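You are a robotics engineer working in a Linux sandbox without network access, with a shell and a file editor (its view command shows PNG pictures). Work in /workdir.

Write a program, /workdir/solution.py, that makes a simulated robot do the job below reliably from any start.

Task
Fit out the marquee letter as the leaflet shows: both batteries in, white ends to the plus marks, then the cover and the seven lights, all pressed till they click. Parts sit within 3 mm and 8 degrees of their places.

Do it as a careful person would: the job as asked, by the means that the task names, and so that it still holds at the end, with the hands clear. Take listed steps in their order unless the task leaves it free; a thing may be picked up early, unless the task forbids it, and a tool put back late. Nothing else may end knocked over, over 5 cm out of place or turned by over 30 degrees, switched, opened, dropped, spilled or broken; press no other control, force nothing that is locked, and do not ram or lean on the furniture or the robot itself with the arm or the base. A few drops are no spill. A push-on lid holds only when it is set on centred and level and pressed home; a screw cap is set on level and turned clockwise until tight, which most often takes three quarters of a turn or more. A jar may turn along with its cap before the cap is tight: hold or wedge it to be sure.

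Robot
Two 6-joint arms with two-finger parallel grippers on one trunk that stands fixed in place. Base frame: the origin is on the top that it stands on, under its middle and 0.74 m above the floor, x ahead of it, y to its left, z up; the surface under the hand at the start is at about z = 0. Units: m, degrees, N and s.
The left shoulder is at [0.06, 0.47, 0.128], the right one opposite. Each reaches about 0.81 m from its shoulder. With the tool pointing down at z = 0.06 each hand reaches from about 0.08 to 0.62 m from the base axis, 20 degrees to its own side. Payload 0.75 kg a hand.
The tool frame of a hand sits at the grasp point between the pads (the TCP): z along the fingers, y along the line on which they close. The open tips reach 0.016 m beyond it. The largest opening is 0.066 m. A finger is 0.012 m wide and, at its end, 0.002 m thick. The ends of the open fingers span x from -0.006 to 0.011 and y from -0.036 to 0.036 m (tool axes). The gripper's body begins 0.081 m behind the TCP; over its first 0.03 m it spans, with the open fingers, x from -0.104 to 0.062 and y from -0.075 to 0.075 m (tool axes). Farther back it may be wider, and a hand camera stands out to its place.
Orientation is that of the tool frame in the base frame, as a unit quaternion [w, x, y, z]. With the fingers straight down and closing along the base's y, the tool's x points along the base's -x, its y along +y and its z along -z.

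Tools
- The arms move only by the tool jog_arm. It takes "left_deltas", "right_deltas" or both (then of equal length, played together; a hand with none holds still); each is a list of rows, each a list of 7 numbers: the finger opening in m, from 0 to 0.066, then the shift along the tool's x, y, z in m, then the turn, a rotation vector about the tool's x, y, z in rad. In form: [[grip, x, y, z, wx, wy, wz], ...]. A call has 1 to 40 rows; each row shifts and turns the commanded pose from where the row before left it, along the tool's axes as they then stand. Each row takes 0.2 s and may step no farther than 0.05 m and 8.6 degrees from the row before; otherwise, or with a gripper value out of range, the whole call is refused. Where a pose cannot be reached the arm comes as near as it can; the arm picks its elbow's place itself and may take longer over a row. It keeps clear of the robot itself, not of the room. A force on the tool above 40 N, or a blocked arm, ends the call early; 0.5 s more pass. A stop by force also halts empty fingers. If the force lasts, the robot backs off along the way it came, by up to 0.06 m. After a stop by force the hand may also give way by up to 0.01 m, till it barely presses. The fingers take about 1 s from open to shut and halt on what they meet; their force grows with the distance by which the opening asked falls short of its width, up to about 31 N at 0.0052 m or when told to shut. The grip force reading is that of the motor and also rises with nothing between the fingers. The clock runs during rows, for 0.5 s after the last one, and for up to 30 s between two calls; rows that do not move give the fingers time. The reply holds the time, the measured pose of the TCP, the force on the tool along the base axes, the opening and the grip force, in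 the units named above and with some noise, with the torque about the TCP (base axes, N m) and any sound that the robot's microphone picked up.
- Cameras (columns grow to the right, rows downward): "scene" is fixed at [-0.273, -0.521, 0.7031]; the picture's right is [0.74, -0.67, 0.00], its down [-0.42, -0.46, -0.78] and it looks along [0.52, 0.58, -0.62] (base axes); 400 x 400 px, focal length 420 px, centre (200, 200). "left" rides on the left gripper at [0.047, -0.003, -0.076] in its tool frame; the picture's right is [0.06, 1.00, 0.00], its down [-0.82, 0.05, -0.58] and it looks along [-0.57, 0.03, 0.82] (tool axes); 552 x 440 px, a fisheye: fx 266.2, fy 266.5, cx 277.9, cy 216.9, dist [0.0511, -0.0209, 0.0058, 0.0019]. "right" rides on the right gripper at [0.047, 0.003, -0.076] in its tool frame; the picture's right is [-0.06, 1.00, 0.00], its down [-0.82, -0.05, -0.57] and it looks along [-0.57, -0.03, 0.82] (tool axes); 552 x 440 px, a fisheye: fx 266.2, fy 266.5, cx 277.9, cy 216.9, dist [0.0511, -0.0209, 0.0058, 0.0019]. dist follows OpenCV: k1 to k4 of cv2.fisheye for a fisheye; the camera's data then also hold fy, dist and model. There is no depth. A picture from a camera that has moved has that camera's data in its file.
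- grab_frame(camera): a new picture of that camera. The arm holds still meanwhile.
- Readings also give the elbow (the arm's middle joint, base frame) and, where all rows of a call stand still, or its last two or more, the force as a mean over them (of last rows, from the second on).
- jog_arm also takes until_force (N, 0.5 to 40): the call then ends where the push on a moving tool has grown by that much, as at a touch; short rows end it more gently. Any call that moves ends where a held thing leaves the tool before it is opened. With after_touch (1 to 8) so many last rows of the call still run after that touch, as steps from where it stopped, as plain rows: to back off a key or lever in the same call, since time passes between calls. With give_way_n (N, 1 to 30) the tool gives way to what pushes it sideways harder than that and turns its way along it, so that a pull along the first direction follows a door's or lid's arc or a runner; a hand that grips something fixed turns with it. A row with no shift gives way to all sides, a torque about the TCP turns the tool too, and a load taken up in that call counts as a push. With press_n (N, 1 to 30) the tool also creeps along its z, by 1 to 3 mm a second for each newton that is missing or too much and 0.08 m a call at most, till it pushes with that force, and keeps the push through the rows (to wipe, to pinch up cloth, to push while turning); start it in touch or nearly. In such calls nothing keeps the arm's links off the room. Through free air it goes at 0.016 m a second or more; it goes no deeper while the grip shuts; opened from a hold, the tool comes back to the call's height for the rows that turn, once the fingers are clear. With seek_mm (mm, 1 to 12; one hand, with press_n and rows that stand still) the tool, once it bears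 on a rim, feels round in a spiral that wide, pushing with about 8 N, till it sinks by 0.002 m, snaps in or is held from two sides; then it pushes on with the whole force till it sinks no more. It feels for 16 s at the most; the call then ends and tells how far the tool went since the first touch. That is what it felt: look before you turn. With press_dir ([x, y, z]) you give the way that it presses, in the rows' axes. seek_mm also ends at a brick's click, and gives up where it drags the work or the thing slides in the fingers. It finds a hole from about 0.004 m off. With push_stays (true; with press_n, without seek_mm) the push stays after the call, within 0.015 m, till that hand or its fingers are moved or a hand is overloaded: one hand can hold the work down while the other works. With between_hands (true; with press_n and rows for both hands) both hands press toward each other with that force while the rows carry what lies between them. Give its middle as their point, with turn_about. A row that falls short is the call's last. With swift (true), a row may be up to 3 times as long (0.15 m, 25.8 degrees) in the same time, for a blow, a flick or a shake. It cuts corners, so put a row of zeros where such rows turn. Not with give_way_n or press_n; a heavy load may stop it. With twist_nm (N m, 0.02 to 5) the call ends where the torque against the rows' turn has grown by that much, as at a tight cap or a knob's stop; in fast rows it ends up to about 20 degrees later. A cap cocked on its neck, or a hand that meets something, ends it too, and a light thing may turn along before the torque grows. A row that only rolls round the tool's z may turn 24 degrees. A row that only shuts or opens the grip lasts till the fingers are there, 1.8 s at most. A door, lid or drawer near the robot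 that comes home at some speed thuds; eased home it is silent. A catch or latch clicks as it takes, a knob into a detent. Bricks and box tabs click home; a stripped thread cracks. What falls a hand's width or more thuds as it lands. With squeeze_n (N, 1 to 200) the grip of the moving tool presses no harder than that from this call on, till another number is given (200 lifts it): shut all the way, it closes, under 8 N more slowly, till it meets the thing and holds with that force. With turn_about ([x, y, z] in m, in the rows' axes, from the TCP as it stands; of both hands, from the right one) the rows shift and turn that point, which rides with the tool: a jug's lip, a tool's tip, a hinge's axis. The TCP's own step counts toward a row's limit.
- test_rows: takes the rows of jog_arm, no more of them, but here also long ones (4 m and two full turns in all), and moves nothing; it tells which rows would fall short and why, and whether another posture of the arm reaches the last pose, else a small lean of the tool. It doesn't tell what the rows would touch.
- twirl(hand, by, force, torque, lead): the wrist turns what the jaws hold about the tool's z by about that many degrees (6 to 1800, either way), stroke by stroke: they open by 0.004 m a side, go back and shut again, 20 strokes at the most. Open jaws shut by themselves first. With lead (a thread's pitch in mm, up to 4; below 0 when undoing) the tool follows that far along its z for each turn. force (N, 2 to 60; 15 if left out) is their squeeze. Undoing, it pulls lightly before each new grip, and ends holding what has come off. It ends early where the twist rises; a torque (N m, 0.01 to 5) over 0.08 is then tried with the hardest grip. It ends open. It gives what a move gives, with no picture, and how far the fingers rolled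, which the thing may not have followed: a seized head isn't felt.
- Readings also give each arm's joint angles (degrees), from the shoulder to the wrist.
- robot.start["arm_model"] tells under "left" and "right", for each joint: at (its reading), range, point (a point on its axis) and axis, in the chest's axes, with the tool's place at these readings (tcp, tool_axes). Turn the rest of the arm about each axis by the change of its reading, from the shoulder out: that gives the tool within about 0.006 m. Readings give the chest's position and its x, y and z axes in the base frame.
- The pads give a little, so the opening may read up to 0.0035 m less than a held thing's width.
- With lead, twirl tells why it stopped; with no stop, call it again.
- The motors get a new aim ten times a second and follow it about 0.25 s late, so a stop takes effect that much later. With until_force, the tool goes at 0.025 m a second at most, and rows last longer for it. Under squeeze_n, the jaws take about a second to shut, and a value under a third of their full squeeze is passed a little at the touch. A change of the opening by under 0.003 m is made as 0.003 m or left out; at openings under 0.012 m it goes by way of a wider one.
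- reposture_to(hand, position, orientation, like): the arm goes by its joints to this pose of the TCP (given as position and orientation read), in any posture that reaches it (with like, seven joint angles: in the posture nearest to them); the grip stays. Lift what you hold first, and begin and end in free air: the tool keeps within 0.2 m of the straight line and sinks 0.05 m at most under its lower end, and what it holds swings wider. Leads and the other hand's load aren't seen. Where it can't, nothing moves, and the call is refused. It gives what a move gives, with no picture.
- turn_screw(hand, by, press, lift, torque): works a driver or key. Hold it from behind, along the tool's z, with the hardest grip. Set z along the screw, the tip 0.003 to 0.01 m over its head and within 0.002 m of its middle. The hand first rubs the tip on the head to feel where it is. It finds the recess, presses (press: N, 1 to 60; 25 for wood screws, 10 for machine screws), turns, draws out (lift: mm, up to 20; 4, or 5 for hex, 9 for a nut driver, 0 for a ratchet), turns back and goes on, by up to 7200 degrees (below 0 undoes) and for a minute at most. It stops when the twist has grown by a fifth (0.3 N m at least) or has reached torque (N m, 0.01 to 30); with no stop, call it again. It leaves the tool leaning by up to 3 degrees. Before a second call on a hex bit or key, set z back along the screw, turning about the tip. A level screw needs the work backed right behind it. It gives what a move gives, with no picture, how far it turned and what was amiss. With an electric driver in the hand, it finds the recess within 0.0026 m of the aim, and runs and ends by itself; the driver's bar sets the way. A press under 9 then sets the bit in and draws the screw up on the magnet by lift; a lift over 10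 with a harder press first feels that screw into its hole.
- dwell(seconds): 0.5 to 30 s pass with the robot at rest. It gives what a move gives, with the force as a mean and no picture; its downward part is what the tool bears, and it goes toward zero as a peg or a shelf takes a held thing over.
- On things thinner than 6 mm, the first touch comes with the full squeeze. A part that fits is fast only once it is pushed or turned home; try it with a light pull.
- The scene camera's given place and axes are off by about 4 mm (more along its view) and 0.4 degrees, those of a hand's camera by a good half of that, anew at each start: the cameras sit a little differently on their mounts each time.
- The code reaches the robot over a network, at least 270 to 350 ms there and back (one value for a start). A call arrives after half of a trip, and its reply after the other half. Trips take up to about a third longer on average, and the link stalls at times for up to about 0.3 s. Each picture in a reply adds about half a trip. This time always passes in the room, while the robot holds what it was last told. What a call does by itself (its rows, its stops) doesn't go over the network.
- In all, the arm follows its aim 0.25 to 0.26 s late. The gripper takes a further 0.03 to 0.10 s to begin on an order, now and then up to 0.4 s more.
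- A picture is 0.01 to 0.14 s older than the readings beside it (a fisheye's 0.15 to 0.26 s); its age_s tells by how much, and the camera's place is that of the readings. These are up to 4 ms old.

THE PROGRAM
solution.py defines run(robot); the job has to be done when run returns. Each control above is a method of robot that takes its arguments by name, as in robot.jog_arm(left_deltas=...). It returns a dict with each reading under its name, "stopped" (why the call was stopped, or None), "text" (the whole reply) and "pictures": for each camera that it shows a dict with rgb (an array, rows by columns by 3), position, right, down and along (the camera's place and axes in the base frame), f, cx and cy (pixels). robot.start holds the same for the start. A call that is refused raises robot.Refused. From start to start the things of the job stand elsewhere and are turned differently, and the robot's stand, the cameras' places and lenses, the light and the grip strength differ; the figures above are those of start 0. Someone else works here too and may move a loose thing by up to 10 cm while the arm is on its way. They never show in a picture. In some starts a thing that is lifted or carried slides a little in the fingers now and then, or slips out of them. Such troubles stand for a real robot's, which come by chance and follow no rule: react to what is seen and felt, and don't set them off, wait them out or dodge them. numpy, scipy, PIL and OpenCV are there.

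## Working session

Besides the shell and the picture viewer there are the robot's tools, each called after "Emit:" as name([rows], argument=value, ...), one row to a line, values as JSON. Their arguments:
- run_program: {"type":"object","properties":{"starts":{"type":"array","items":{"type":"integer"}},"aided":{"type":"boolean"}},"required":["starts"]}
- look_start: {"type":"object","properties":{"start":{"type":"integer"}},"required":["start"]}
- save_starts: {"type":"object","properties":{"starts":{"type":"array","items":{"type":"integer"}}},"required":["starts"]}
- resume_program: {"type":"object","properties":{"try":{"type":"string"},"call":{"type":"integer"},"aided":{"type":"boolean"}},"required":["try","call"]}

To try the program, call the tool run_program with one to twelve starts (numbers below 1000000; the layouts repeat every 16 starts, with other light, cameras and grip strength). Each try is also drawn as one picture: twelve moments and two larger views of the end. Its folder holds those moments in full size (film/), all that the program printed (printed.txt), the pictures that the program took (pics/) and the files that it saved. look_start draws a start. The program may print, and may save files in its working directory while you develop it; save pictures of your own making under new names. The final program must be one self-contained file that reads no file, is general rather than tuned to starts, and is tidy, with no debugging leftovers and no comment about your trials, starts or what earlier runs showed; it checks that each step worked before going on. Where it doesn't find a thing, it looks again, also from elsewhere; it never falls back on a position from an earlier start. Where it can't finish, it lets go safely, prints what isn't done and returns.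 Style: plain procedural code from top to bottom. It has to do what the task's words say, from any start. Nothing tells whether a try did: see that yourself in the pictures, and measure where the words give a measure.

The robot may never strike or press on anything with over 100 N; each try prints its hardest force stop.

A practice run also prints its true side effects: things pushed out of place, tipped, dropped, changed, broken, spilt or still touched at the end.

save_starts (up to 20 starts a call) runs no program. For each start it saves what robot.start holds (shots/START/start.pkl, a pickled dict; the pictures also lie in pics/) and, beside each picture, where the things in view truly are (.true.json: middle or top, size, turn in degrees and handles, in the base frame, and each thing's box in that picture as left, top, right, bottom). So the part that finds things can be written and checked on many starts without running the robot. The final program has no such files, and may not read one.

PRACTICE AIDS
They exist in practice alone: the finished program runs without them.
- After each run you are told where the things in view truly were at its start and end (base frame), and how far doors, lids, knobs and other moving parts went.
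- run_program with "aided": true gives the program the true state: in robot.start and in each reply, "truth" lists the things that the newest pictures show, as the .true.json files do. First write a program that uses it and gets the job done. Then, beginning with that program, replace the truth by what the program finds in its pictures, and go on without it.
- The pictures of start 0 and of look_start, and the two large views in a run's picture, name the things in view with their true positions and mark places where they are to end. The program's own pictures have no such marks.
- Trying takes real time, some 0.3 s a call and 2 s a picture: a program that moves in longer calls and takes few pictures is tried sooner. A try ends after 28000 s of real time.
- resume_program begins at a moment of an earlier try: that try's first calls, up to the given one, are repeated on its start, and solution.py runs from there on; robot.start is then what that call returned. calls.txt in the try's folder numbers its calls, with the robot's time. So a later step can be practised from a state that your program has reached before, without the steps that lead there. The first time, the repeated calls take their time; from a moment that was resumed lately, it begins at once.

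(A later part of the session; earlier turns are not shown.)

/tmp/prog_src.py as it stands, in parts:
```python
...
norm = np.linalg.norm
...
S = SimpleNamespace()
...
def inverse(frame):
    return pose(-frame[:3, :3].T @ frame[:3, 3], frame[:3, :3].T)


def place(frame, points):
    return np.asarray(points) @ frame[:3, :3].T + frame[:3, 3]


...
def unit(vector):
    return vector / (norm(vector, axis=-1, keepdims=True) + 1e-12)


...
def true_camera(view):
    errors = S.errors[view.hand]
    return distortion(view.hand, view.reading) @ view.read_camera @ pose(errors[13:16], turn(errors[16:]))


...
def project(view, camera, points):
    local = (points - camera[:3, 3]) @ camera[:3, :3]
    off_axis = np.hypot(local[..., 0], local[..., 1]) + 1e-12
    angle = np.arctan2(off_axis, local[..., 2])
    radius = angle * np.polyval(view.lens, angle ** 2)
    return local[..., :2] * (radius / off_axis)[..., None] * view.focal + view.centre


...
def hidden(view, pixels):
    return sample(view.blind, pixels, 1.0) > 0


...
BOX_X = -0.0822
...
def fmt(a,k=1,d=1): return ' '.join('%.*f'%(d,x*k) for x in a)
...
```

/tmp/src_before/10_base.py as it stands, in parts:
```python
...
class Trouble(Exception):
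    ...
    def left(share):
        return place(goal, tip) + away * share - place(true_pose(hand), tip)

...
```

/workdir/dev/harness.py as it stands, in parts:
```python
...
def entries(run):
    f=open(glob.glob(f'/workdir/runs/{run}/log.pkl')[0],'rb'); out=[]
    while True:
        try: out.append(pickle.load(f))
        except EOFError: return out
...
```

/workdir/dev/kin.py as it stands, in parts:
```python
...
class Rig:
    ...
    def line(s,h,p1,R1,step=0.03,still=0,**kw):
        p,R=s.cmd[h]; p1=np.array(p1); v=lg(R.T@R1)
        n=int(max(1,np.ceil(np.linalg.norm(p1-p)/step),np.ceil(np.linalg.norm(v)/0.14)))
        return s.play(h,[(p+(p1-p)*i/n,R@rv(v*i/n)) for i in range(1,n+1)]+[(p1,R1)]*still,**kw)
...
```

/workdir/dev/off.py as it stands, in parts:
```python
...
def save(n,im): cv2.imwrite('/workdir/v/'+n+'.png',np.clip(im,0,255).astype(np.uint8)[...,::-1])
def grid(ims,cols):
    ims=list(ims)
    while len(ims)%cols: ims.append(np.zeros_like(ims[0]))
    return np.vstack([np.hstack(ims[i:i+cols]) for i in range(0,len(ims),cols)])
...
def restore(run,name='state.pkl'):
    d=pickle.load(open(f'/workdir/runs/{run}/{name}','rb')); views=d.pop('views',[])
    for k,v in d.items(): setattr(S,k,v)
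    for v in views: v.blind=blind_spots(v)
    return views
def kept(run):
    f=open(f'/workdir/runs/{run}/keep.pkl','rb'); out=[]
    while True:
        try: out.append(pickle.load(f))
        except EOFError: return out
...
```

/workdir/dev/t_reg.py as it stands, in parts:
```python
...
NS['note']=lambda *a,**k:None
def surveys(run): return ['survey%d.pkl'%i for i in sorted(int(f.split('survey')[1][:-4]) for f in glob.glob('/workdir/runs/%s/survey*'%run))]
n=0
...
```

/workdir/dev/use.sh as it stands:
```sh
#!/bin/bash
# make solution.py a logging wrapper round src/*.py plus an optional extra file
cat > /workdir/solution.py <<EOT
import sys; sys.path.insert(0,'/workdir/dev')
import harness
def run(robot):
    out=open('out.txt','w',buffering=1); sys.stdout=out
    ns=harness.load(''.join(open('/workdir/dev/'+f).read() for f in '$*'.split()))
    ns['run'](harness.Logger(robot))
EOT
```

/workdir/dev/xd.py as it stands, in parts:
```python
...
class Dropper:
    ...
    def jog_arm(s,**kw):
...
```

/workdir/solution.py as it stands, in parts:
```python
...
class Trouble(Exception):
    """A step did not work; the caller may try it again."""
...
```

View /workdir/v/a.png

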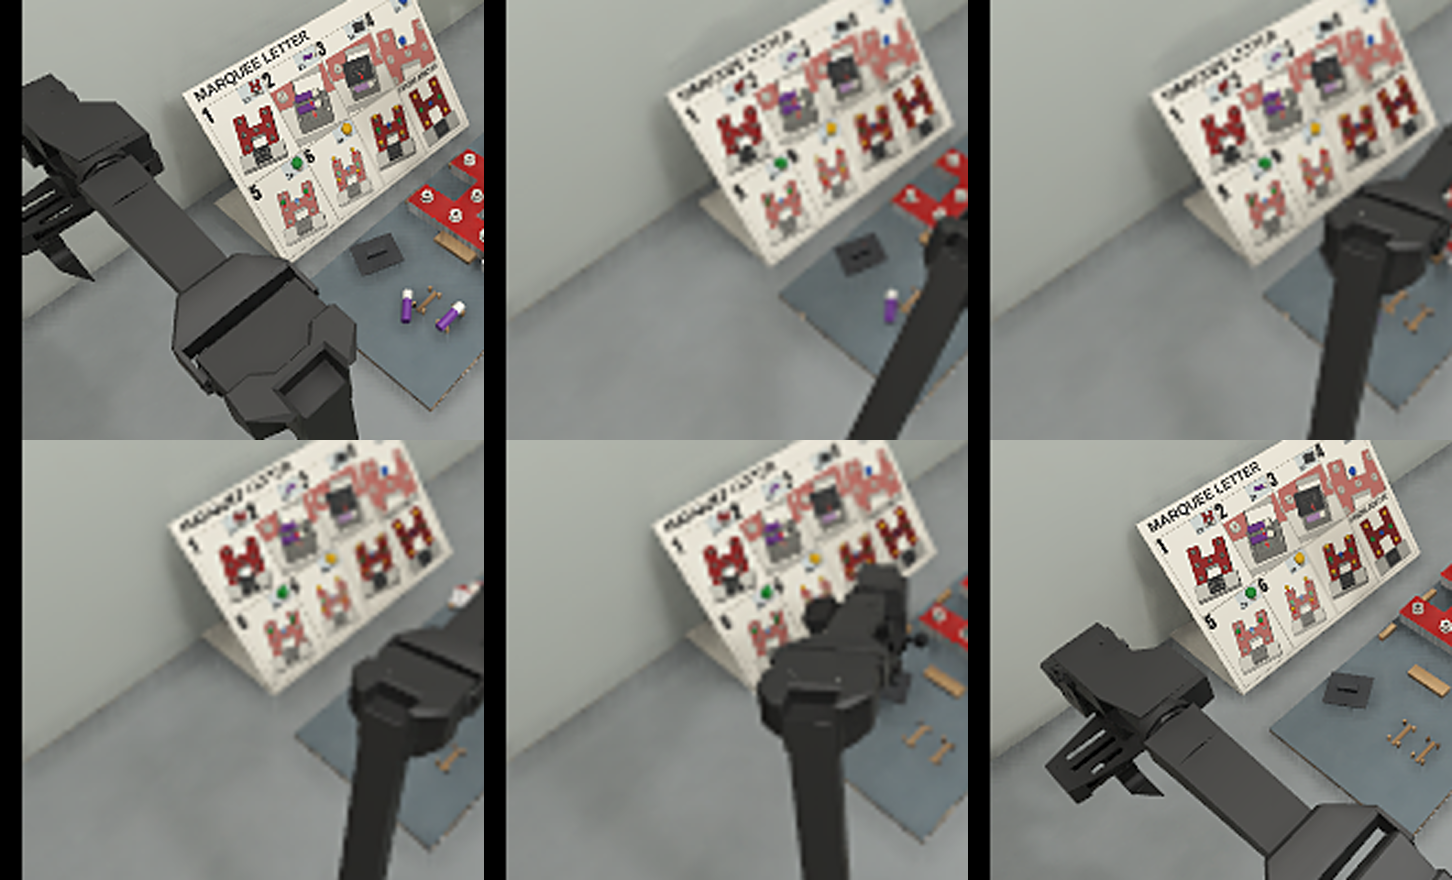

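```bash
cd /workdir && python - <<'E'
import cv2,numpy as np,glob,os
fs=sorted(glob.glob('/workdir/runs/025_start91/pics/*.png'),key=lambda f:int(os.path.basename(f).split('_')[0]))
fs=[f for f in fs if 80<=int(os.path.basename(f).split('_')[0])<=300][:20]
ims=[]
for f in fs:
    im=cv2.resize(cv2.imread(f),(368,293)); cv2.putText(im,os.path.basename(f),(3,14),0,.5,(0,255,255),1); ims.append(im)
while len(ims)%4: ims.append(ims[0]*0)
cv2.imwrite('/workdir/v/a.png',np.vstack([np.hstack(ims[i:i+4]) for i in range(0,len(ims),4)]))
E
sed -n 77,200p runs/025_start91/calls.txt | awk '{printf "%s:%s%s ", $1,$2,($4=="grab_frame"?"G":"")}'; cat dev/x0.py dev/x8.py dev/harness.py dev/sum.py
```

```text
77:192.3 78:193.8 79:195.2 80:196.7 81:198.1 82:199.5 83:201.0 84:202.3 85:203.8 86:205.2 87:206.9 88:209.5 89:209.8G 90:215.1 91:215.4G 92:217.4 93:219.0 94:220.4 95:221.9 96:223.3 97:224.7 98:226.7 99:229.3 100:229.6G 101:233.3 102:233.6G 103:235.5 104:237.0 105:238.4 106:239.8 107:241.2 108:242.7 109:244.1 110:245.5 111:246.9 112:248.3 113:249.7 114:251.2 115:252.6 116:254.0 117:255.4 118:256.9 119:258.2 120:259.7 121:261.1 122:262.5 123:263.9 124:265.3 125:266.7 126:268.1 127:270.0 128:272.6 129:275.3 130:275.6G 131:279.8 132:280.1G 133:282.1 134:283.6 135:285.0 136:286.4 137:287.9 138:289.2 139:290.7 140:292.7 141:295.4 142:295.7G 143:299.3 144:299.6G 145:301.4 146:301.7G 147:304.1 148:305.7 149:306.0G 150:307.8 151:308.1G 152:310.5 153:312.2 154:312.5G 155:314.4 156:314.7G 157:317.1 158:318.7 159:319.0G 160:320.8 161:321.1G 162:323.8 163:330.4 164:332.0 165:333.4 166:334.9 167:336.3 168:337.7 169:339.1 170:341.5 171:344.1 172:344.4G 173:349.0 174:352.9 175:353.1G 176:355.8 177:356.1G 178:358.7 179:359.2G 180:361.7 181:362.0G 182:364.6 183:365.0G 184:367.8 185:368.1G 186:370.9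 187:371.3G 188:376.4 189:380.2 190:380.7G 191:383.5 192:383.9G 193:386.5 194:386.8G 195:389.2 196:389.5G 197:392.1 198:392.4G 199:395.3 200:395.6G import pickle
np.set_printoptions(precision=2,suppress=True,linewidth=200)
KEEP=[]
def dump(name,**kw):
    pickle.dump(dict({k:v for k,v in vars(S).items() if k!='robot'},**kw),open(name,'wb'))
def resume(robot,run,name='state.pkl'):
    d=pickle.load(open(f'/workdir/runs/{run}/{name}','rb')); views=d.pop('views',[])
    for k,v in d.items(): setattr(S,k,v)
    for v in views: v.blind=blind_spots(v)
    S.robot,S.reply,S.sounds=robot,robot.start,[]
    return views
def fmt(a,k=1,d=1): return ' '.join('%.*f'%(d,x*k) for x in a)
def moved(a,b): d=difference(a,b); return '['+fmt(d[:3],1000)+' | '+fmt(np.degrees(d[3:]))+']'
def note(*a,keep=None):
    if keep is not None:
        with open('keep.pkl','ab') as f: pickle.dump(keep,f)
        KEEP.append(0); a=a+('k%d'%(len(KEEP)-1),)
    print(*a)
def note_reply():
    r=S.reply; t='|'.join(l[:110] for l in r['text'].split('\n') if not l.startswith(('t:','left_','right_','chest','left joints','right joints','stops so','heard: snap')))
    if t or r['stopped']: print('  !! call',S.robot.n,r['stopped'],t)
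def note_views(views): dump('survey%d.pkl'%S.robot.n,views=views)
_run=run
def run(robot):
    try: _run(robot)
    finally: dump('state.pkl')
"""Development harness: logs every call, or replays a log."""
import pickle, glob, time, sys, builtins, os, gzip
import numpy as np
def load(extra='', files=None):
    src=''.join(open(f).read() for f in (files or sorted(glob.glob('/workdir/src/[0-9]*.py'))))+'\n'+extra
    open('prog_src.py','w').write(src)
    ns={'__name__':'prog'}; exec(compile(src,os.path.abspath('prog_src.py'),'exec'),ns); return ns
class Logger:
    def __init__(s,robot):
        s._r=robot; s.start=robot.start; s.Refused=robot.Refused; s._f=open('log.pkl','wb'); s.n=0; s.truth=robot.start.get('truth'); s._w(('start',{},robot.start))
    def _w(s,e): pickle.dump(e,s._f); s._f.flush()
    def __getattr__(s,name):
        def call(**kw):
            r=getattr(s._r,name)(**kw); s.n+=1; s._w((name,kw,r))
            if r.get('truth'): s.truth=r['truth']
            return r
        return call
def entries(run):
    f=open(glob.glob(f'/workdir/runs/{run}/log.pkl')[0],'rb'); out=[]
    while True:
        try: out.append(pickle.load(f))
        except EOFError: return out
class End(Exception): pass
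class Replay:
    class Refused(Exception): pass
    def __init__(s,run): s.e=entries(run); s.start=s.e[0][2]; s.n=0; s.truth=s.start.get('truth')
    def __getattr__(s,name):
        def call(**kw):
            s.n+=1
            if s.n>=len(s.e) or s.e[s.n][0]!=name: raise End(f'call {s.n}: {name}')
            r=s.e[s.n][2]
            if r.get('truth'): s.truth=r['truth']
            return r
        return call
import sys,glob,re
for d in sorted(glob.glob('/workdir/runs/%s*'%sys.argv[1])):
    L=open(d+'/out.txt').read().split('\n'); line=[]
    for l in L:
        if l.startswith('====='): w=l.split(); line.append(' '+w[1][:3]+w[2][0].upper()+('(re)' if 'RELAY' in l else ''))
        elif l.startswith('push'): line.append('+' if 'snap' in l else '[x %s]'%l.split(' side')[0].split()[-1])
        elif l.startswith('seated'):
            w=l.split()
            if float(w[1])<.45 or float(w[2])>3 or float(w[3])>2 or float(w[4])>6: line.append('(%s)'%l)
        elif l.startswith('approach'):
            w=l.split()
            if max(abs(float(x)) for x in w[2:5])>2: line.append('(%s)'%l)
        elif l.startswith('SLID'): line.append('~')
        elif l.startswith('survey'): line.append('{S%d}'%l.count('('))
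        elif l.startswith('  !!') and 'emulated' not in l and not (line and line[-1].startswith('{call')): line.append('{'+l[5:60]+'}')
        elif l.startswith('DROP'): line.append('DROP')
        elif l.startswith(('the ','no ','there ','not ','all ','a part')) and not l.startswith('no sight'): line.append('<'+l+'>')
    p=open(d+'/printed.txt').read().strip().split('\n')
    print(d.split('/')[-1],''.join(line),p[-1][:150])
```

View /workdir/v/a.png

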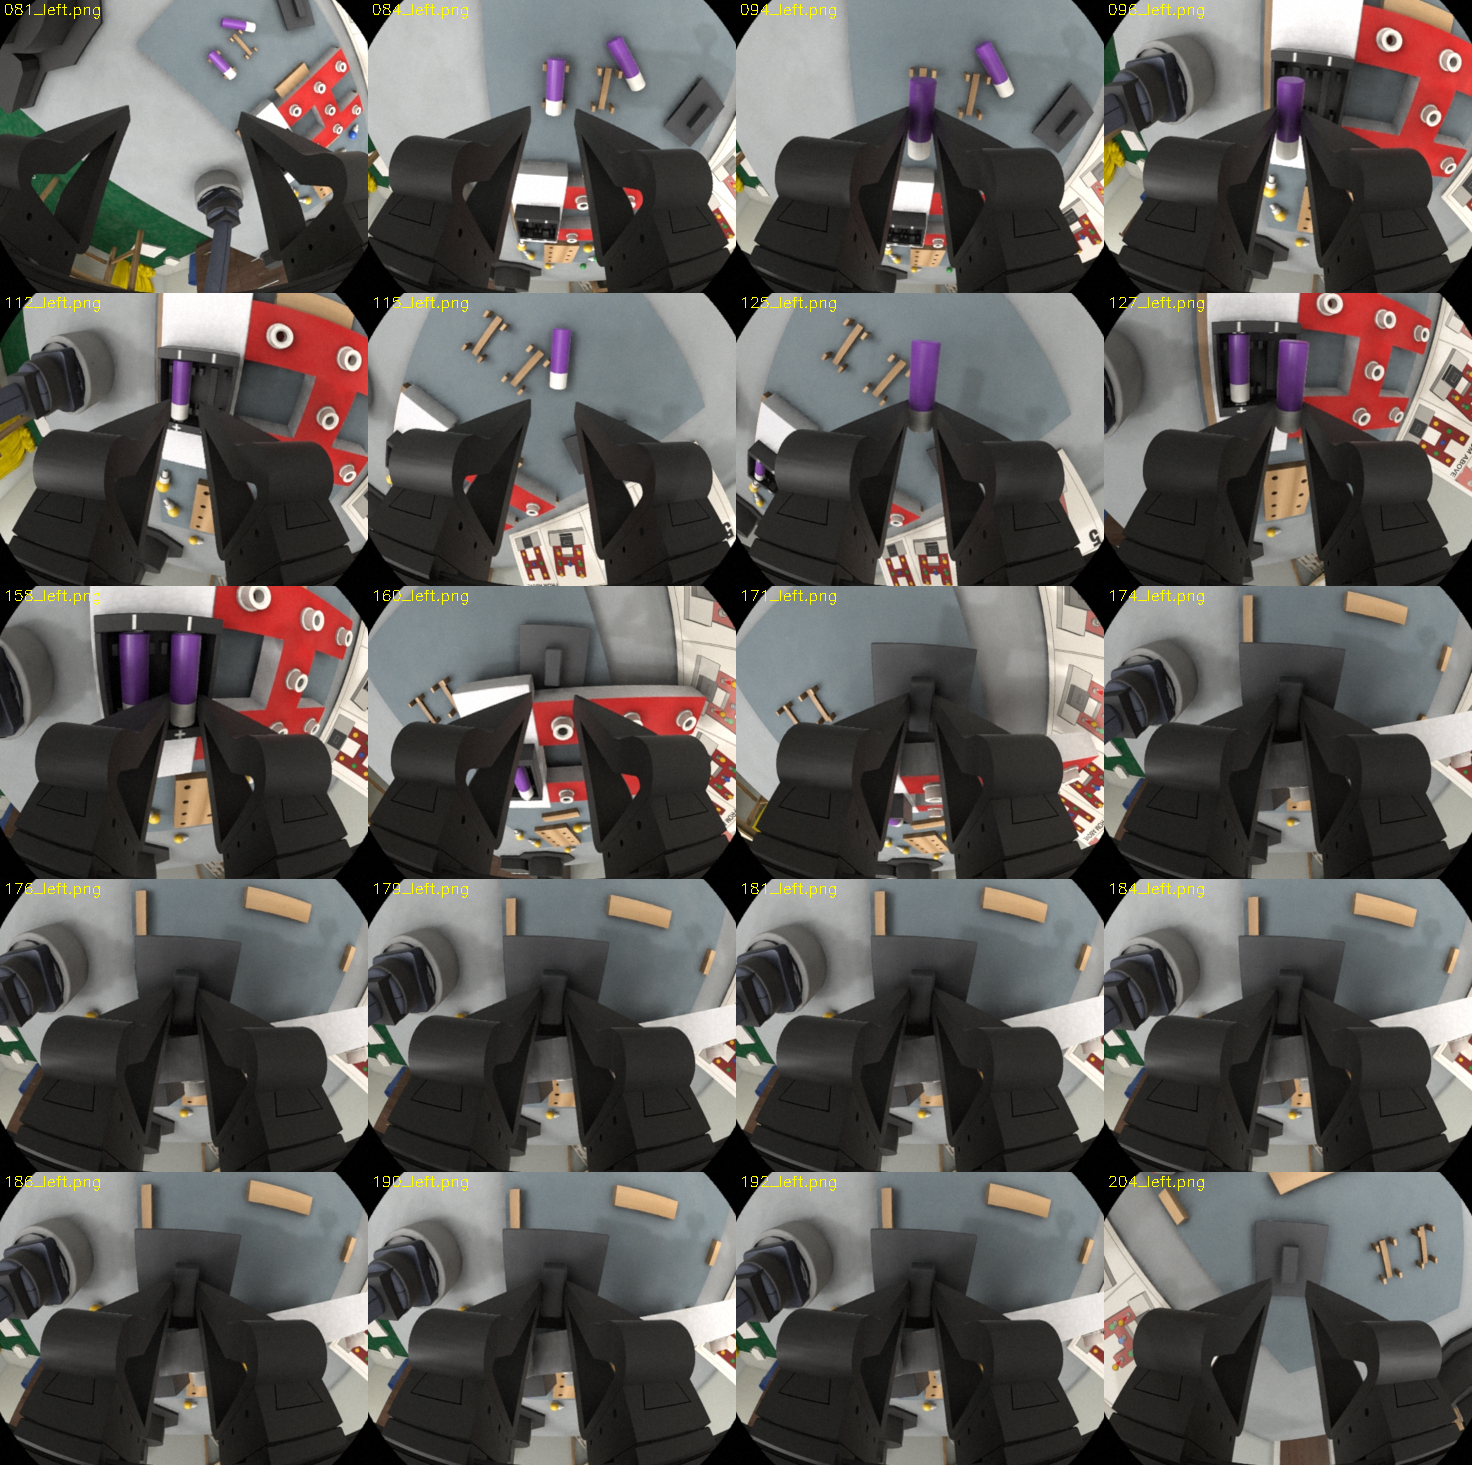

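```bash
cd /workdir && cp solution.py /workdir/dev/solution_025.py && cat > dev/xs.py <<'E'
_do=do_job
def do_job(job):
    if job.kind!='battery': raise Trouble('stop here')
    _do(job)
def finish(): pass
E
dev/use.sh x0.py x8.py xs.py
```

```text
(no output)
```

Emit:
run_program(starts=[91], aided=true)

```text
start 91: the program ran to its end; ended at 269 s after 127 calls; force stops 0; side effects: none; picture: runs/026_start91/film.png
truly, at the start (base frame, m): purple battery middle [0.173, 0.185, 0.022], turned -90.0 degrees; purple battery middle [0.233, 0.211, 0.018], turned -50.0 degrees; battery cover middle [0.331, 0.174, 0.021], turned 66.0 degrees; yellow globe light middle [0.121, -0.15, 0.02], turned 135.0 degrees; yellow globe light middle [0.273, -0.153, 0.02], turned -69.0 degrees; yellow globe light middle [0.132, -0.217, 0.02], turned -178.0 degrees; yellow globe light middle [0.19, -0.353, 0.009], turned -79.0 degrees; green globe light middle [0.302, -0.237, 0.02], turned -88.0 degrees; green globe light middle [0.294, -0.354, 0.009], turned 53.0 degrees; blue globe light middle [0.328, -0.127, 0.02], turned 68.0 degrees; red marquee letter middle [0.242, 0.0, 0.034], turned -90.0 degrees; marquee work board middle [0.243, 0.0, 0.012], turned -90.0 degrees; marquee leaflet middle [0.516, 0.06, 0.133], turned -92.0 degrees
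truly, at the end (base frame, m): purple battery middle [0.148, 0.001, 0.048], turned -90.0 degrees; purple battery middle [0.172, 0.001, 0.049], turned -90.0 degrees; battery cover middle [0.331, 0.174, 0.021], turned 66.0 degrees; yellow globe light middle [0.121, -0.15, 0.02], turned 135.0 degrees; yellow globe light middle [0.273, -0.153, 0.02], turned -69.0 degrees; yellow globe light middle [0.132, -0.217, 0.02], turned -178.0 degrees; yellow globe light middle [0.19, -0.353, 0.009], turned -79.0 degrees; green globe light middle [0.302, -0.237, 0.02], turned -88.0 degrees; green globe light middle [0.294, -0.354, 0.009], turned 53.0 degrees; blue globe light middle [0.328, -0.127, 0.02], turned 68.0 degrees; red marquee letter middle [0.242, 0.001, 0.034], turned -90.0 degrees; marquee work board middle [0.243, 0.0, 0.012], turned -90.0 degrees; marquee leaflet middle [0.516, 0.06, 0.133], turned -92.0 degrees
```

```bash
cd /workdir && cat runs/026_start91/out.txt; cat > dev/a.py <<'E'
import harness,numpy as np,sys
E=harness.entries(sys.argv[1]); a,b=int(sys.argv[2]),int(sys.argv[3])
for i,(n,kw,r) in enumerate(E):
    if a<=i<=b and n=='jog_arm':
        h='left' if 'left_deltas' in kw else 'right'; rows=np.array(kw[h+'_deltas'])
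        print(i,'%.1f'%r['t'],h,len(rows),'ask %.1f'%(rows[-1,0]*1000),'w %.1f'%(r[h+'_gripper_width']*1000),'gf',r[h+'_grip_force'],'p',np.round(np.array(r[h+'_position'])*1000,1),'F',r[h+'_contact_force'],[l for l in r['text'].split('\n') if l.startswith('heard')])
E
python dev/a.py 026_start91 73 130
```

```text
cover? 331 174 19 0.92 0.97
survey [('bat', '233 212 19'), ('bat', '173 187 23'), ('cov', '331 174 19'), ('blu', '317 -129 22'), ('gre', '304 -231 22'), ('gre', '288 -346 12'), ('yel', '179 -348 12'), ('yel', '134 -222 23'), ('yel', '118 -157 22'), ('yel', '262 -151 22')]
===== battery left cost 1.7 direct call 62
refit 0.88 [-0.0 0.4 -0.3 | -0.0 0.0 -0.3] k0
approach 6 0.3 -0.5 -0.5 a0.1
grip 12.8
in hand 1.00 [-0.5 0.0 0.6 | -0.0 0.0 0.0] k1
in hand 1.00 [0.0 0.0 0.0 | -0.0 0.1 -0.1] k2
local [0.2 -0.3 -0.4 | 0.1 -0.3 0.1]
put -73 32 78 -15 76 21 z -0.26 -0.00 -0.97
approach 6 -0.6 0.1 -0.1 a0.3
push 5.4:3 5.2:6 3.2:6 2.7:7 0.5:8 side 1.0 -0.1 ['snap']
seated 0.76 0.4 -0.4 1 k3
===== battery left cost 4.8 direct call 90
refit 1.00 [0.0 0.0 -0.7 | -0.2 -0.2 -0.3] k4
approach 9 0.0 -0.7 0.0 a0.2
grip 12.8
in hand 0.94 [0.0 0.1 0.8 | 0.0 -0.0 -0.1] k5
in hand 0.83 [-0.1 0.1 0.2 | 0.0 0.0 -0.3] k6
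local [-0.0 -0.6 -0.1 | 0.1 -0.1 0.2]
put -79 32 75 5 72 10 z 0.09 0.00 -1.00
approach 9 0.1 0.7 -0.1 a0.3
push 5.6:4 4.4:6 3.6:6 2.7:9 2.3:9 0.3:10 -1.7:10 -2.7:14 side 0.1 0.2 ['snap']
seated 1.00 0.6 -0.5 2 k7
stop here
74 187.3 left 10 ask 0.0 w 12.8 gf 29.7 p [154.5   2.3 112.7] F [-2.2, 7.4, -2.1] []
76 189.5 left 4 ask 0.0 w 12.8 gf 30.2 p [153.9   4.3  93.4] F [0.0, -1.3, 3.0] []
77 190.9 left 3 ask 0.0 w 12.8 gf 30.0 p [153.    3.6  85.6] F [-0.8, 0.9, 1.6] []
78 192.3 left 3 ask 0.0 w 12.8 gf 30.3 p [150.8   3.3  80.5] F [-0.8, 2.1, -0.6] []
79 193.8 left 3 ask 0.0 w 12.8 gf 30.3 p [150.7   2.2  76.1] F [-1.0, 0.8, 0.6] []
80 195.2 left 3 ask 0.0 w 12.8 gf 30.2 p [150.6   2.9  74.6] F [-2.2, 6.9, -0.4] []
81 196.7 left 3 ask 0.0 w 12.8 gf 30.0 p [151.2   1.9  73.7] F [-1.4, 3.7, -0.1] []
82 198.1 left 3 ask 0.0 w 12.8 gf 30.5 p [151.9   1.8  71.7] F [0.5, 0.1, 3.0] []
83 199.5 left 3 ask 0.0 w 12.8 gf 30.0 p [151.9   1.7  71.5] F [1.3, -1.5, 6.1] []
84 201.0 left 3 ask 0.0 w 12.8 gf 30.0 p [151.9   1.7  69.5] F [-0.3, -0.7, 5.6] []
85 202.4 left 3 ask 0.0 w 12.8 gf 29.7 p [151.9   1.7  69. ] F [0.5, -0.7, 7.0] []
86 203.8 left 3 ask 0.0 w 12.8 gf 30.1 p [152.2   1.8  66.8] F [-0.4, -1.7, 8.4] ['heard: snap']
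87 205.2 left 3 ask 0.0 w 12.8 gf 30.1 p [152.2   2.   66.8] F [0.5, 2.1, 1.5] []
88 206.9 left 4 ask 17.0 w 16.6 gf 0.1 p [152.5   2.5  65.8] F [-0.4, -2.1, 2.0] []
89 209.5 left 9 ask 17.0 w 16.6 gf 0.1 p [164.4   4.6 107.6] F [0.0, -0.1, -2.7] []
91 215.0 left 11 ask 26.0 w 25.9 gf 0.1 p [244.7 197.8  91.7] F [2.5, -4.2, -0.8] []
93 217.3 left 5 ask 26.0 w 25.9 gf 0.1 p [241.1 203.   62. ] F [0.6, 0.4, 2.5] []
94 218.8 left 3 ask 26.0 w 25.9 gf 0.1 p [242.4 202.7  50.8] F [0.1, -1.3, 1.4] []
95 220.2 left 3 ask 26.0 w 25.9 gf 0.1 p [242.9 202.1  43.2] F [-0.4, -2.0, 1.9] []
96 221.7 left 3 ask 26.0 w 25.9 gf 0.0 p [243.1 202.5  37. ] F [0.2, -0.3, 2.1] []
97 223.1 left 3 ask 26.0 w 25.9 gf 0.1 p [242.9 202.5  34.5] F [0.3, -0.5, 2.2] []
98 224.5 left 3 ask 26.0 w 25.9 gf 0.0 p [243.  202.9  30.8] F [-1.7, -0.8, 1.3] []
99 225.9 left 3 ask 26.0 w 25.9 gf 0.2 p [242.6 200.7  32.7] F [1.2, 1.1, -2.9] []
100 227.3 left 3 ask 26.0 w 25.9 gf 0.1 p [242.8 200.7  33.2] F [-0.9, -0.4, -3.7] []
101 228.7 left 3 ask 26.0 w 25.9 gf 0.1 p [243.4 200.8  33.5] F [-0.1, -0.5, -3.2] []
102 230.7 left 4 ask 0.0 w 12.8 gf 29.5 p [243.7 200.8  33.9] F [-0.2, -0.4, -0.2] []
103 233.4 left 9 ask 0.0 w 12.8 gf 30.1 p [243.8 202.1  83.1] F [0.7, -0.5, -2.5] []
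105 237.3 left 13 ask 0.0 w 12.8 gf 30.2 p [173.4 -11.4 108.1] F [-0.1, 7.6, -0.6] []
107 239.5 left 4 ask 0.0 w 12.8 gf 29.4 p [176.2 -11.4  93.8] F [-0.6, -0.7, 1.2] []
108 240.9 left 3 ask 0.0 w 12.8 gf 30.0 p [171.8 -12.4  84.6] F [-0.2, 0.4, 1.9] []
109 242.3 left 3 ask 0.0 w 12.8 gf 29.9 p [169.9 -13.9  81.2] F [0.1, -1.1, 1.7] []
110 243.8 left 3 ask 0.0 w 12.8 gf 30.1 p [171.  -12.1  75.1] F [-0.5, 0.2, 1.3] []
111 245.2 left 3 ask 0.0 w 12.8 gf 29.4 p [170.9 -13.9  75. ] F [-0.9, 2.6, 0.6] []
112 246.6 left 3 ask 0.0 w 12.8 gf 30.2 p [170.8 -11.8  71.7] F [-0.6, -1.7, 1.6] []
113 248.0 left 3 ask 0.0 w 12.8 gf 29.9 p [171.3 -11.8  71.2] F [-1.6, 6.5, -1.6] []
114 249.5 left 3 ask 0.0 w 12.8 gf 30.5 p [171.9 -14.1  72.6] F [-0.8, 3.6, -0.3] []
115 250.9 left 3 ask 0.0 w 12.8 gf 29.7 p [171.4 -12.7  72.7] F [-2.9, 4.2, -1.2] []
116 252.3 left 3 ask 0.0 w 12.8 gf 29.8 p [171.8 -12.7  70.9] F [-0.2, -0.4, 4.2] []
117 253.8 left 3 ask 0.0 w 12.8 gf 29.9 p [171.7 -12.5  69.7] F [0.4, -2.5, 6.4] []
118 255.3 left 3 ask 0.0 w 12.8 gf 29.6 p [171.5 -12.6  68.9] F [-0.1, 3.3, 6.1] []
119 256.7 left 3 ask 0.0 w 12.8 gf 30.3 p [171.8 -12.6  68. ] F [-0.7, -1.3, 8.9] []
120 258.1 left 3 ask 0.0 w 12.8 gf 29.8 p [171.8 -12.5  67.6] F [0.3, 0.0, 8.7] []
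121 259.5 left 3 ask 0.0 w 12.8 gf 30.3 p [171.4 -12.7  65.6] F [0.5, -0.5, 10.1] []
122 260.9 left 3 ask 0.0 w 12.8 gf 30.4 p [171.6 -12.4  63.6] F [0.1, -2.0, 10.4] []
123 262.4 left 3 ask 0.0 w 12.8 gf 30.1 p [171.5 -12.5  62.6] F [0.5, -1.5, 13.6] ['heard: snap']
124 263.8 left 3 ask 0.0 w 12.8 gf 29.8 p [171.6 -12.5  62.9] F [-1.8, 2.1, 3.0] []
125 265.9 left 4 ask 17.0 w 17.3 gf 1.9 p [171.2 -12.8  64.1] F [-0.3, 0.7, 1.1] []
126 268.5 left 9 ask 17.0 w 16.6 gf 0.0 p [169.2 -10.2 102.1] F [0.5, -2.0, -2.2] []
```

```bash
cd /workdir && cat > solution.py <<'E'
import numpy as np
def show(tag,r):
    print(tag,'w %.1f'%(r['left_gripper_width']*1000),'gf',r['left_grip_force'],np.round(np.array(r['left_position'])*1000,1),r['left_orientation'],r['left_contact_force'],[l for l in r['text'].split('\n') if l.startswith('heard')])
    for t in r.get('truth',[]):
        if 'batt' in str(t) or 'letter' in str(t): print('   ',{k:v for k,v in t.items() if k!='box'})
def run(robot):
    show('start',robot.start)
    r=robot.grab_frame(camera='left'); show('g',r)
    r=robot.jog_arm(left_deltas=[[0.017,0,0,0,0,0,0]]*4); show('open',r)
    r=robot.grab_frame(camera='left')
    for i in range(5):
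        r=robot.jog_arm(left_deltas=[[0.017,0,0,-0.004,0,0,0]]+[[0.017,0,0,0,0,0,0]]*2); show('up',r)
    r=robot.grab_frame(camera='left'); show('g',r)
E
```

```text
(no output)
```

Emit:
resume_program(try="025_start91", call=127, aided=true)

```text
start 91: the program crashed; ended at 271 s after 1 calls; force stops 0; side effects: marquee letter is still touched; marquee cell is still touched; picture: runs/027_start91/film.png
truly, at the start (base frame, m): purple battery middle [0.173, 0.185, 0.022], turned -90.0 degrees; purple battery middle [0.233, 0.211, 0.018], turned -50.0 degrees; battery cover middle [0.331, 0.174, 0.021], turned 66.0 degrees; yellow globe light middle [0.121, -0.15, 0.02], turned 135.0 degrees; yellow globe light middle [0.273, -0.153, 0.02], turned -69.0 degrees; yellow globe light middle [0.132, -0.217, 0.02], turned -178.0 degrees; yellow globe light middle [0.19, -0.353, 0.009], turned -79.0 degrees; green globe light middle [0.302, -0.237, 0.02], turned -88.0 degrees; green globe light middle [0.294, -0.354, 0.009], turned 53.0 degrees; blue globe light middle [0.328, -0.127, 0.02], turned 68.0 degrees; red marquee letter middle [0.242, 0.0, 0.034], turned -90.0 degrees; marquee work board middle [0.243, 0.0, 0.012], turned -90.0 degrees; marquee leaflet middle [0.516, 0.06, 0.133], turned -92.0 degrees
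truly, at the end (base frame, m): purple battery middle [0.146, -0.001, 0.043], turned -90.0 degrees; purple battery middle [0.17, -0.001, 0.044], turned -89.0 degrees; battery cover middle [0.331, 0.174, 0.021], turned 66.0 degrees; yellow globe light middle [0.121, -0.15, 0.02], turned 135.0 degrees; yellow globe light middle [0.273, -0.153, 0.02], turned -69.0 degrees; yellow globe light middle [0.132, -0.217, 0.02], turned -178.0 degrees; yellow globe light middle [0.19, -0.353, 0.009], turned -79.0 degrees; green globe light middle [0.302, -0.237, 0.02], turned -88.0 degrees; green globe light middle [0.294, -0.354, 0.009], turned 53.0 degrees; blue globe light middle [0.328, -0.127, 0.02], turned 68.0 degrees; red marquee letter middle [0.241, 0.0, 0.033], turned -90.0 degrees; marquee work board middle [0.243, 0.0, 0.012], turned -90.0 degrees; marquee leaflet middle [0.516, 0.06, 0.133], turned -92.0 degrees
start w 12.8 gf 29.5 [170.4 -12.5  58.1] [0.048, 0.701, 0.71, 0.05] [-1.8, 2.8, 3.1] []
    {'name': 'purple battery', 'centre': [0.146, -0.001, 0.043], 'size': [0.05, 0.014, 0.014], 'yaw': -90.0, 'tilt': 10, 'foot_top_z': [0.035, 0.051]}
    {'name': 'purple battery', 'centre': [0.171, -0.001, 0.044], 'size': [0.05, 0.014, 0.014], 'yaw': -89.0, 'tilt': 11, 'foot_top_z': [0.036, 0.053]}
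    {'name': 'battery cover', 'centre': [0.331, 0.174, 0.021], 'size': [0.068, 0.058, 0.019], 'yaw': 66.0, 'tilt': 0, 'foot_top_z': [0.011, 0.03]}
    {'name': 'red marquee letter', 'centre': [0.241, 0.0, 0.033], 'size': [0.184, 0.234, 0.046], 'yaw': -90.0, 'tilt': 3, 'foot_top_z': [0.005, 0.062]}
Traceback (most recent call last):
  File "solution.py", line 8, in run
    r=robot.grab_frame(camera='left'); show('g',r)
                                       ~~~~^^^^^^^
  File "solution.py", line 3, in show
    print(tag,'w %.1f'%(r['left_gripper_width']*1000),'gf',r['left_grip_force'],np.round(np.array(r['left_position'])*1000,1),r['left_orientation'],r['left_contact_force'],[l for l in r['text'].split('\n') if l.startswith('heard')])
                        ~^^^^^^^^^^^^^^^^^^^^^^
KeyError: 'left_gripper_width'
```

```bash
cd /workdir && cat > solution.py <<'E'
import numpy as np
def show(tag,r):
    if 'left_position' in r: print(tag,'w %.1f'%(r['left_gripper_width']*1000),'gf',r['left_grip_force'],np.round(np.array(r['left_position'])*1000,1),r['left_contact_force'],[l for l in r['text'].split('\n') if l.startswith('heard')])
    if tag in('g','start'):
      for t in r.get('truth',[]):
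        if 'purple' in str(t) or 'marquee l' in str(t) or 'board' in str(t): print('   ',t['name'][:12],t['centre'],t.get('tilt'),t.get('foot_top_z'))
def run(robot):
    show('start',robot.start)
    r=robot.grab_frame(camera='left'); robot.grab_frame(camera='scene')
    r=robot.jog_arm(left_deltas=[[0.017,0,0,0,0,0,0]]*4); show('open',r)
    r=robot.grab_frame(camera='left'); show('g',r)
    for i in range(6):
        r=robot.jog_arm(left_deltas=[[0.017,0,0,-0.004,0,0,0]]+[[0.017,0,0,0,0,0,0]]*2); show('up',r)
        if i%2: r=robot.grab_frame(camera='left'); show('g',r)
E
```

```text
(no output)
```

Emit:
resume_program(try="025_start91", call=127, aided=true)

```text
start 91: the program ran to its end; ended at 284 s after 13 calls; force stops 0; side effects: marquee cell is still touched; marquee letter is still touched; marquee cell does not stay where it was left; marquee cell does not stay where it was left; marquee letter does not stay where it was left; picture: runs/028_start91/film.png
truly, at the start (base frame, m): purple battery middle [0.173, 0.185, 0.022], turned -90.0 degrees; purple battery middle [0.233, 0.211, 0.018], turned -50.0 degrees; battery cover middle [0.331, 0.174, 0.021], turned 66.0 degrees; yellow globe light middle [0.121, -0.15, 0.02], turned 135.0 degrees; yellow globe light middle [0.273, -0.153, 0.02], turned -69.0 degrees; yellow globe light middle [0.132, -0.217, 0.02], turned -178.0 degrees; yellow globe light middle [0.19, -0.353, 0.009], turned -79.0 degrees; green globe light middle [0.302, -0.237, 0.02], turned -88.0 degrees; green globe light middle [0.294, -0.354, 0.009], turned 53.0 degrees; blue globe light middle [0.328, -0.127, 0.02], turned 68.0 degrees; red marquee letter middle [0.242, 0.0, 0.034], turned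 -90.0 degrees; marquee work board middle [0.243, 0.0, 0.012], turned -90.0 degrees; marquee leaflet middle [0.516, 0.06, 0.133], turned -92.0 degrees
truly, at the end (base frame, m): purple battery middle [0.147, 0.002, 0.052], turned -91.0 degrees; purple battery middle [0.172, 0.002, 0.056], turned -87.0 degrees; battery cover middle [0.331, 0.174, 0.021], turned 66.0 degrees; yellow globe light middle [0.121, -0.15, 0.02], turned 135.0 degrees; yellow globe light middle [0.273, -0.153, 0.02], turned -69.0 degrees; yellow globe light middle [0.132, -0.217, 0.02], turned -178.0 degrees; yellow globe light middle [0.19, -0.353, 0.009], turned -79.0 degrees; green globe light middle [0.302, -0.237, 0.02], turned -88.0 degrees; green globe light middle [0.294, -0.354, 0.009], turned 53.0 degrees; blue globe light middle [0.328, -0.127, 0.02], turned 68.0 degrees; red marquee letter middle [0.241, 0.001, 0.037], turned -90.0 degrees; marquee work board middle [0.243, 0.0, 0.012], turned -90.0 degrees; marquee leaflet middle [0.516, 0.06, 0.133], turned -92.0 degrees
start w 12.8 gf 29.5 [170.4 -12.5  58.1] [-1.8, 2.8, 3.1] []
    purple batte [0.146, -0.001, 0.043] 10 [0.035, 0.051]
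    purple batte [0.171, -0.001, 0.044] 11 [0.036, 0.053]
    red marquee  [0.241, 0.0, 0.033] 3 [0.005, 0.062]
    marquee work [0.243, 0.0, 0.012] 0 [0.0, 0.023]
    marquee leaf [0.516, 0.06, 0.133] 0 [0.0, 0.265]
open w 14.1 gf 0.0 [173.7 -12.2  64.1] [0.4, 4.0, 7.8] []
    purple batte [0.148, -0.001, 0.048] 12 [0.04, 0.057]
    purple batte [0.173, -0.001, 0.05] 10 [0.042, 0.058]
    red marquee  [0.242, 0.0, 0.034] 0 [0.011, 0.057]
    marquee work [0.243, 0.0, 0.012] 0 [0.0, 0.023]
    marquee leaf [0.516, 0.06, 0.133] 0 [0.0, 0.265]
up w 14.1 gf 0.0 [173.8 -12.2  64.4] [0.4, 1.3, 6.7] []
up w 14.1 gf 0.0 [173.8 -11.8  64.6] [0.7, 3.9, 0.3] []
    purple batte [0.148, 0.0, 0.048] 12 [0.04, 0.057]
    purple batte [0.173, 0.0, 0.051] 22 [0.042, 0.061]
    red marquee  [0.242, 0.0, 0.034] 0 [0.011, 0.057]
    marquee work [0.243, 0.0, 0.012] 0 [0.0, 0.023]
    marquee leaf [0.516, 0.06, 0.133] 0 [0.0, 0.265]
up w 14.1 gf 0.0 [173.9 -10.7  65. ] [0.9, 2.8, -3.0] []
up w 14.7 gf 0.1 [173.6 -10.2  66.5] [2.4, 0.5, -4.5] []
    purple batte [0.148, 0.001, 0.049] 12 [0.04, 0.058]
    purple batte [0.173, 0.001, 0.053] 21 [0.043, 0.063]
    red marquee  [0.241, 0.001, 0.035] 1 [0.011, 0.058]
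    marquee work [0.243, 0.0, 0.012] 0 [0.0, 0.023]
    marquee leaf [0.516, 0.06, 0.133] 0 [0.0, 0.265]
up w 14.7 gf 0.0 [173.2  -9.6  69.2] [1.1, 2.5, -4.1] []
up w 14.7 gf 0.0 [173.1  -9.2  70.2] [1.5, 0.3, -4.4] []
    purple batte [0.147, 0.002, 0.052] 13 [0.042, 0.061]
    purple batte [0.172, 0.002, 0.056] 16 [0.045, 0.066]
    red marquee  [0.241, 0.001, 0.037] 2 [0.011, 0.064]
    marquee work [0.243, 0.0, 0.012] 0 [0.0, 0.023]
    marquee leaf [0.516, 0.06, 0.133] 0 [0.0, 0.265]
```

```bash
cd /workdir && ls runs/028_start91/pics runs/028_start91/film; python - <<'E'
import cv2,numpy as np,glob,os
fs=sorted(glob.glob('/workdir/runs/028_start91/pics/*left.png'))
ims=[cv2.resize(cv2.imread(f)[20:260,160:400],None,fx=2,fy=2,interpolation=cv2.INTER_CUBIC) for f in fs]
ims=[cv2.LUT(i,np.array([255*(x/255)**.55 for x in range(256)],np.uint8)) for i in ims]
for im,f in zip(ims,fs): cv2.putText(im,os.path.basename(f),(3,14),0,.5,(0,255,255),1)
while len(ims)%3: ims.append(ims[0]*0)
cv2.imwrite('/workdir/v/a.png',np.vstack([np.hstack(ims[i:i+3]) for i in range(0,len(ims),3)]))
E
```

```text
runs/028_start91/film:
00_268s.png
01_268s.png
02_268s.png
03_271s.png
04_271s.png
05_271s.png
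06_271s.png
07_271s.png
08_271s.png
09_284s.png
10_284s.png
11_284s.png

runs/028_start91/pics:
158_left.json
158_left.png
159_scene.json
159_scene.png
161_left.json
161_left.png
164_left.json
164_left.png
167_left.json
167_left.png
170_left.json
170_left.png
```

View /workdir/v/a.png

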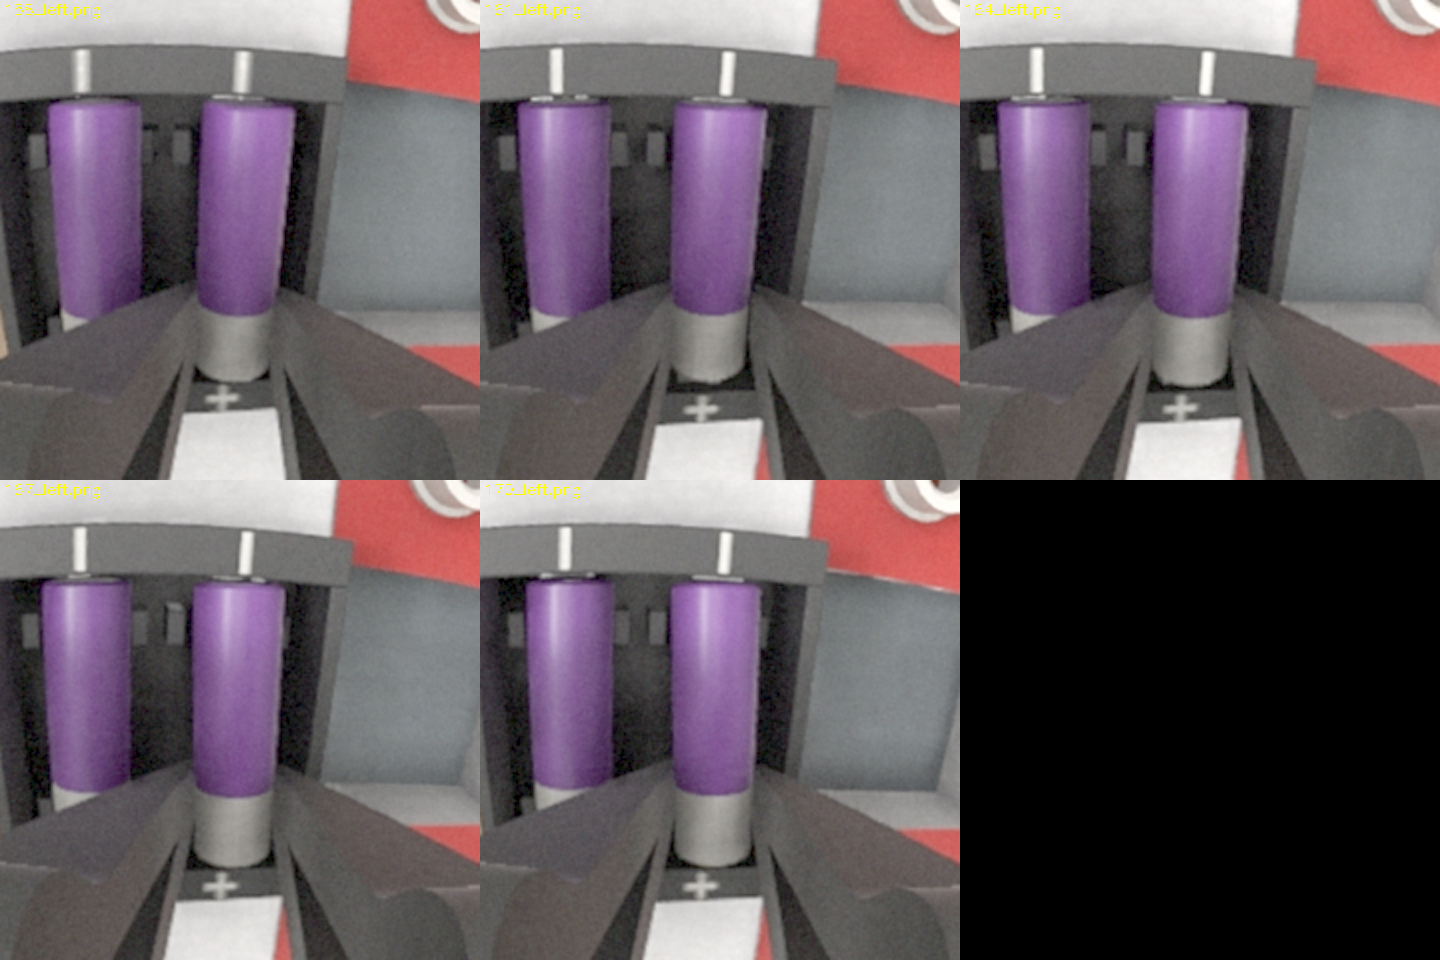

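```bash
cd /workdir && cat > dev/a.py <<'E'
from off import *
import glob
for run in sorted(glob.glob('/workdir/runs/02[234]*')):
    run=run.split('/')[-1]
    K=kept(run); L=open('/workdir/runs/%s/out.txt'%run).read().split('\n'); cur=None; out=[]
    for l in L:
        if l.startswith('====='): cur=l.split()[1]
        if cur=='battery' and l.startswith('in hand'):
            F=K[int(l.split()[-1][1:])][3]
            inv=inverse(F); sh=place(inv,[0.0015,0,0.0125])[2]; pitch=np.degrees(np.arcsin(F[2,2]))
        if cur=='battery' and l.startswith('push'):
            w=l.split(' side')[0].split()[1:]
            out.append('sh%+.0f p%+.0f n%d %s%s'%(sh*1000,pitch,len(w),w[-1],'' if 'snap' in l else ' X'))
    print(run[-2:],' | '.join(out))
E
python dev/a.py
```

```text
48 sh+1 p-0 n6 1.0:8 | sh+1 p+0 n5 0.4:7
49 sh-0 p+0 n5 1.0:8 | sh-1 p+0 n4 1.0:6
50 sh-1 p-3 n7 1.8:14 | sh-1 p+0 n6 1.4:4
51 sh-0 p+0 n3 1.1:6 | sh-1 p+0 n5 0.3:6
52 sh-1 p-0 n4 1.1:8 | sh+0 p-0 n3 1.4:8
53 sh+0 p+0 n4 1.2:9 | sh-1 p+0 n5 1.3:6
54 sh-0 p-0 n4 1.6:6 | sh-1 p-0 n5 0.1:9
55 sh-2 p+0 n5 1.5:8 | sh+0 p+0 n5 2.1:6
56 sh+0 p+0 n4 1.7:7 | sh+1 p+0 n4 0.2:8
57 sh-1 p+0 n4 0.5:9 | sh-0 p-0 n4 1.4:7
58 sh-1 p-0 n4 0.6:8 | sh-9 p-0 n9 -3.0:15
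59 sh-0 p-0 n4 0.9:7 | sh+1 p+0 n3 1.4:6
60 sh-1 p-0 n4 0.9:7 | sh-1 p-0 n5 2.7:13
61 sh+1 p+0 n5 1.1:8 | sh-0 p-0 n3 1.0:7
62 sh-1 p+0 n4 0.3:9 | sh-1 p-0 n4 1.2:8
63 sh-1 p-0 n4 1.1:8 | sh+1 p-0 n5 1.5:8
66 sh+0 p-2 n1 3.6:7 | sh-1 p-0 n3 1.0:4
68 sh-0 p+0 n4 1.2:8 | sh+0 p+0 n3 1.3:7
64 sh+2 p+0 n5 0.2:8 | sh-1 p-1 n5 0.8:6
65 sh+0 p+0 n5 0.2:10 | sh-1 p+0 n5 0.4:9
67 sh+0 p+0 n5 0.9:8
69 sh+1 p-0 n2 6.0:12
71 sh-2 p-0 n5 0.6:8 | sh-1 p-0 n4 0.5:6
76 sh-1 p+0 n5 0.9:10 | sh-0 p+0 n4 1.2:7
```

```bash
cd /workdir && cat > dev/b.py <<'E'
from off import *
import glob
ims=[]
cands=[]
for run in ['023_start54','023_start57','023_start60','026_start91','023_start62']:
    V=restore(run,sorted(glob.glob('/workdir/runs/%s/survey*'%run),key=lambda f:int(f.split('survey')[1][:-4]))[0].split('/')[-1])
    c=place(S.letter,[BOX_X,0,0.045])
    for v in V:
        cam=true_camera(v); px=project(v,cam,c+np.array([X,-X,Y,-Y])*.035)
        if not hidden(v,px).any(): cands.append((norm(cam[:3,3]-c),unit(cam[:3,3]-c)[2],v,cam,S.letter.copy()))
cands.sort(key=lambda a:a[0]/a[1]**3)
for d,s,v,cam,Lt in cands[:6]:
    n=480; u=np.linspace(-.04,.04,n)
    P=place(Lt,np.stack([BOX_X+u[::-1,None]+0*u[None],u[None,::-1]+0*u[:,None],np.full((n,n),0.047)],-1))
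    uv=project(v,cam,P).astype(np.float32); im=cv2.remap(v.rgb,uv[...,0],uv[...,1],cv2.INTER_CUBIC)
    im=cv2.LUT(im,np.array([min(255,255*(x/130)**.8) for x in range(256)],np.uint8))
    for k in range(-3,4):
        p=int((k*.01+.04)/.08*n); cv2.line(im,(p,0),(p,10),(255,255,0)); cv2.line(im,(0,p),(10,p),(255,255,0))
    cv2.putText(im,fmt(place(inverse(Lt),cam[:3,3])-[BOX_X,0,0],1000,0),(20,30),0,.5,(255,255,0)); ims.append(im)
save('a',grid(ims,3))
E
python dev/b.py
```

```text
(no output)
```

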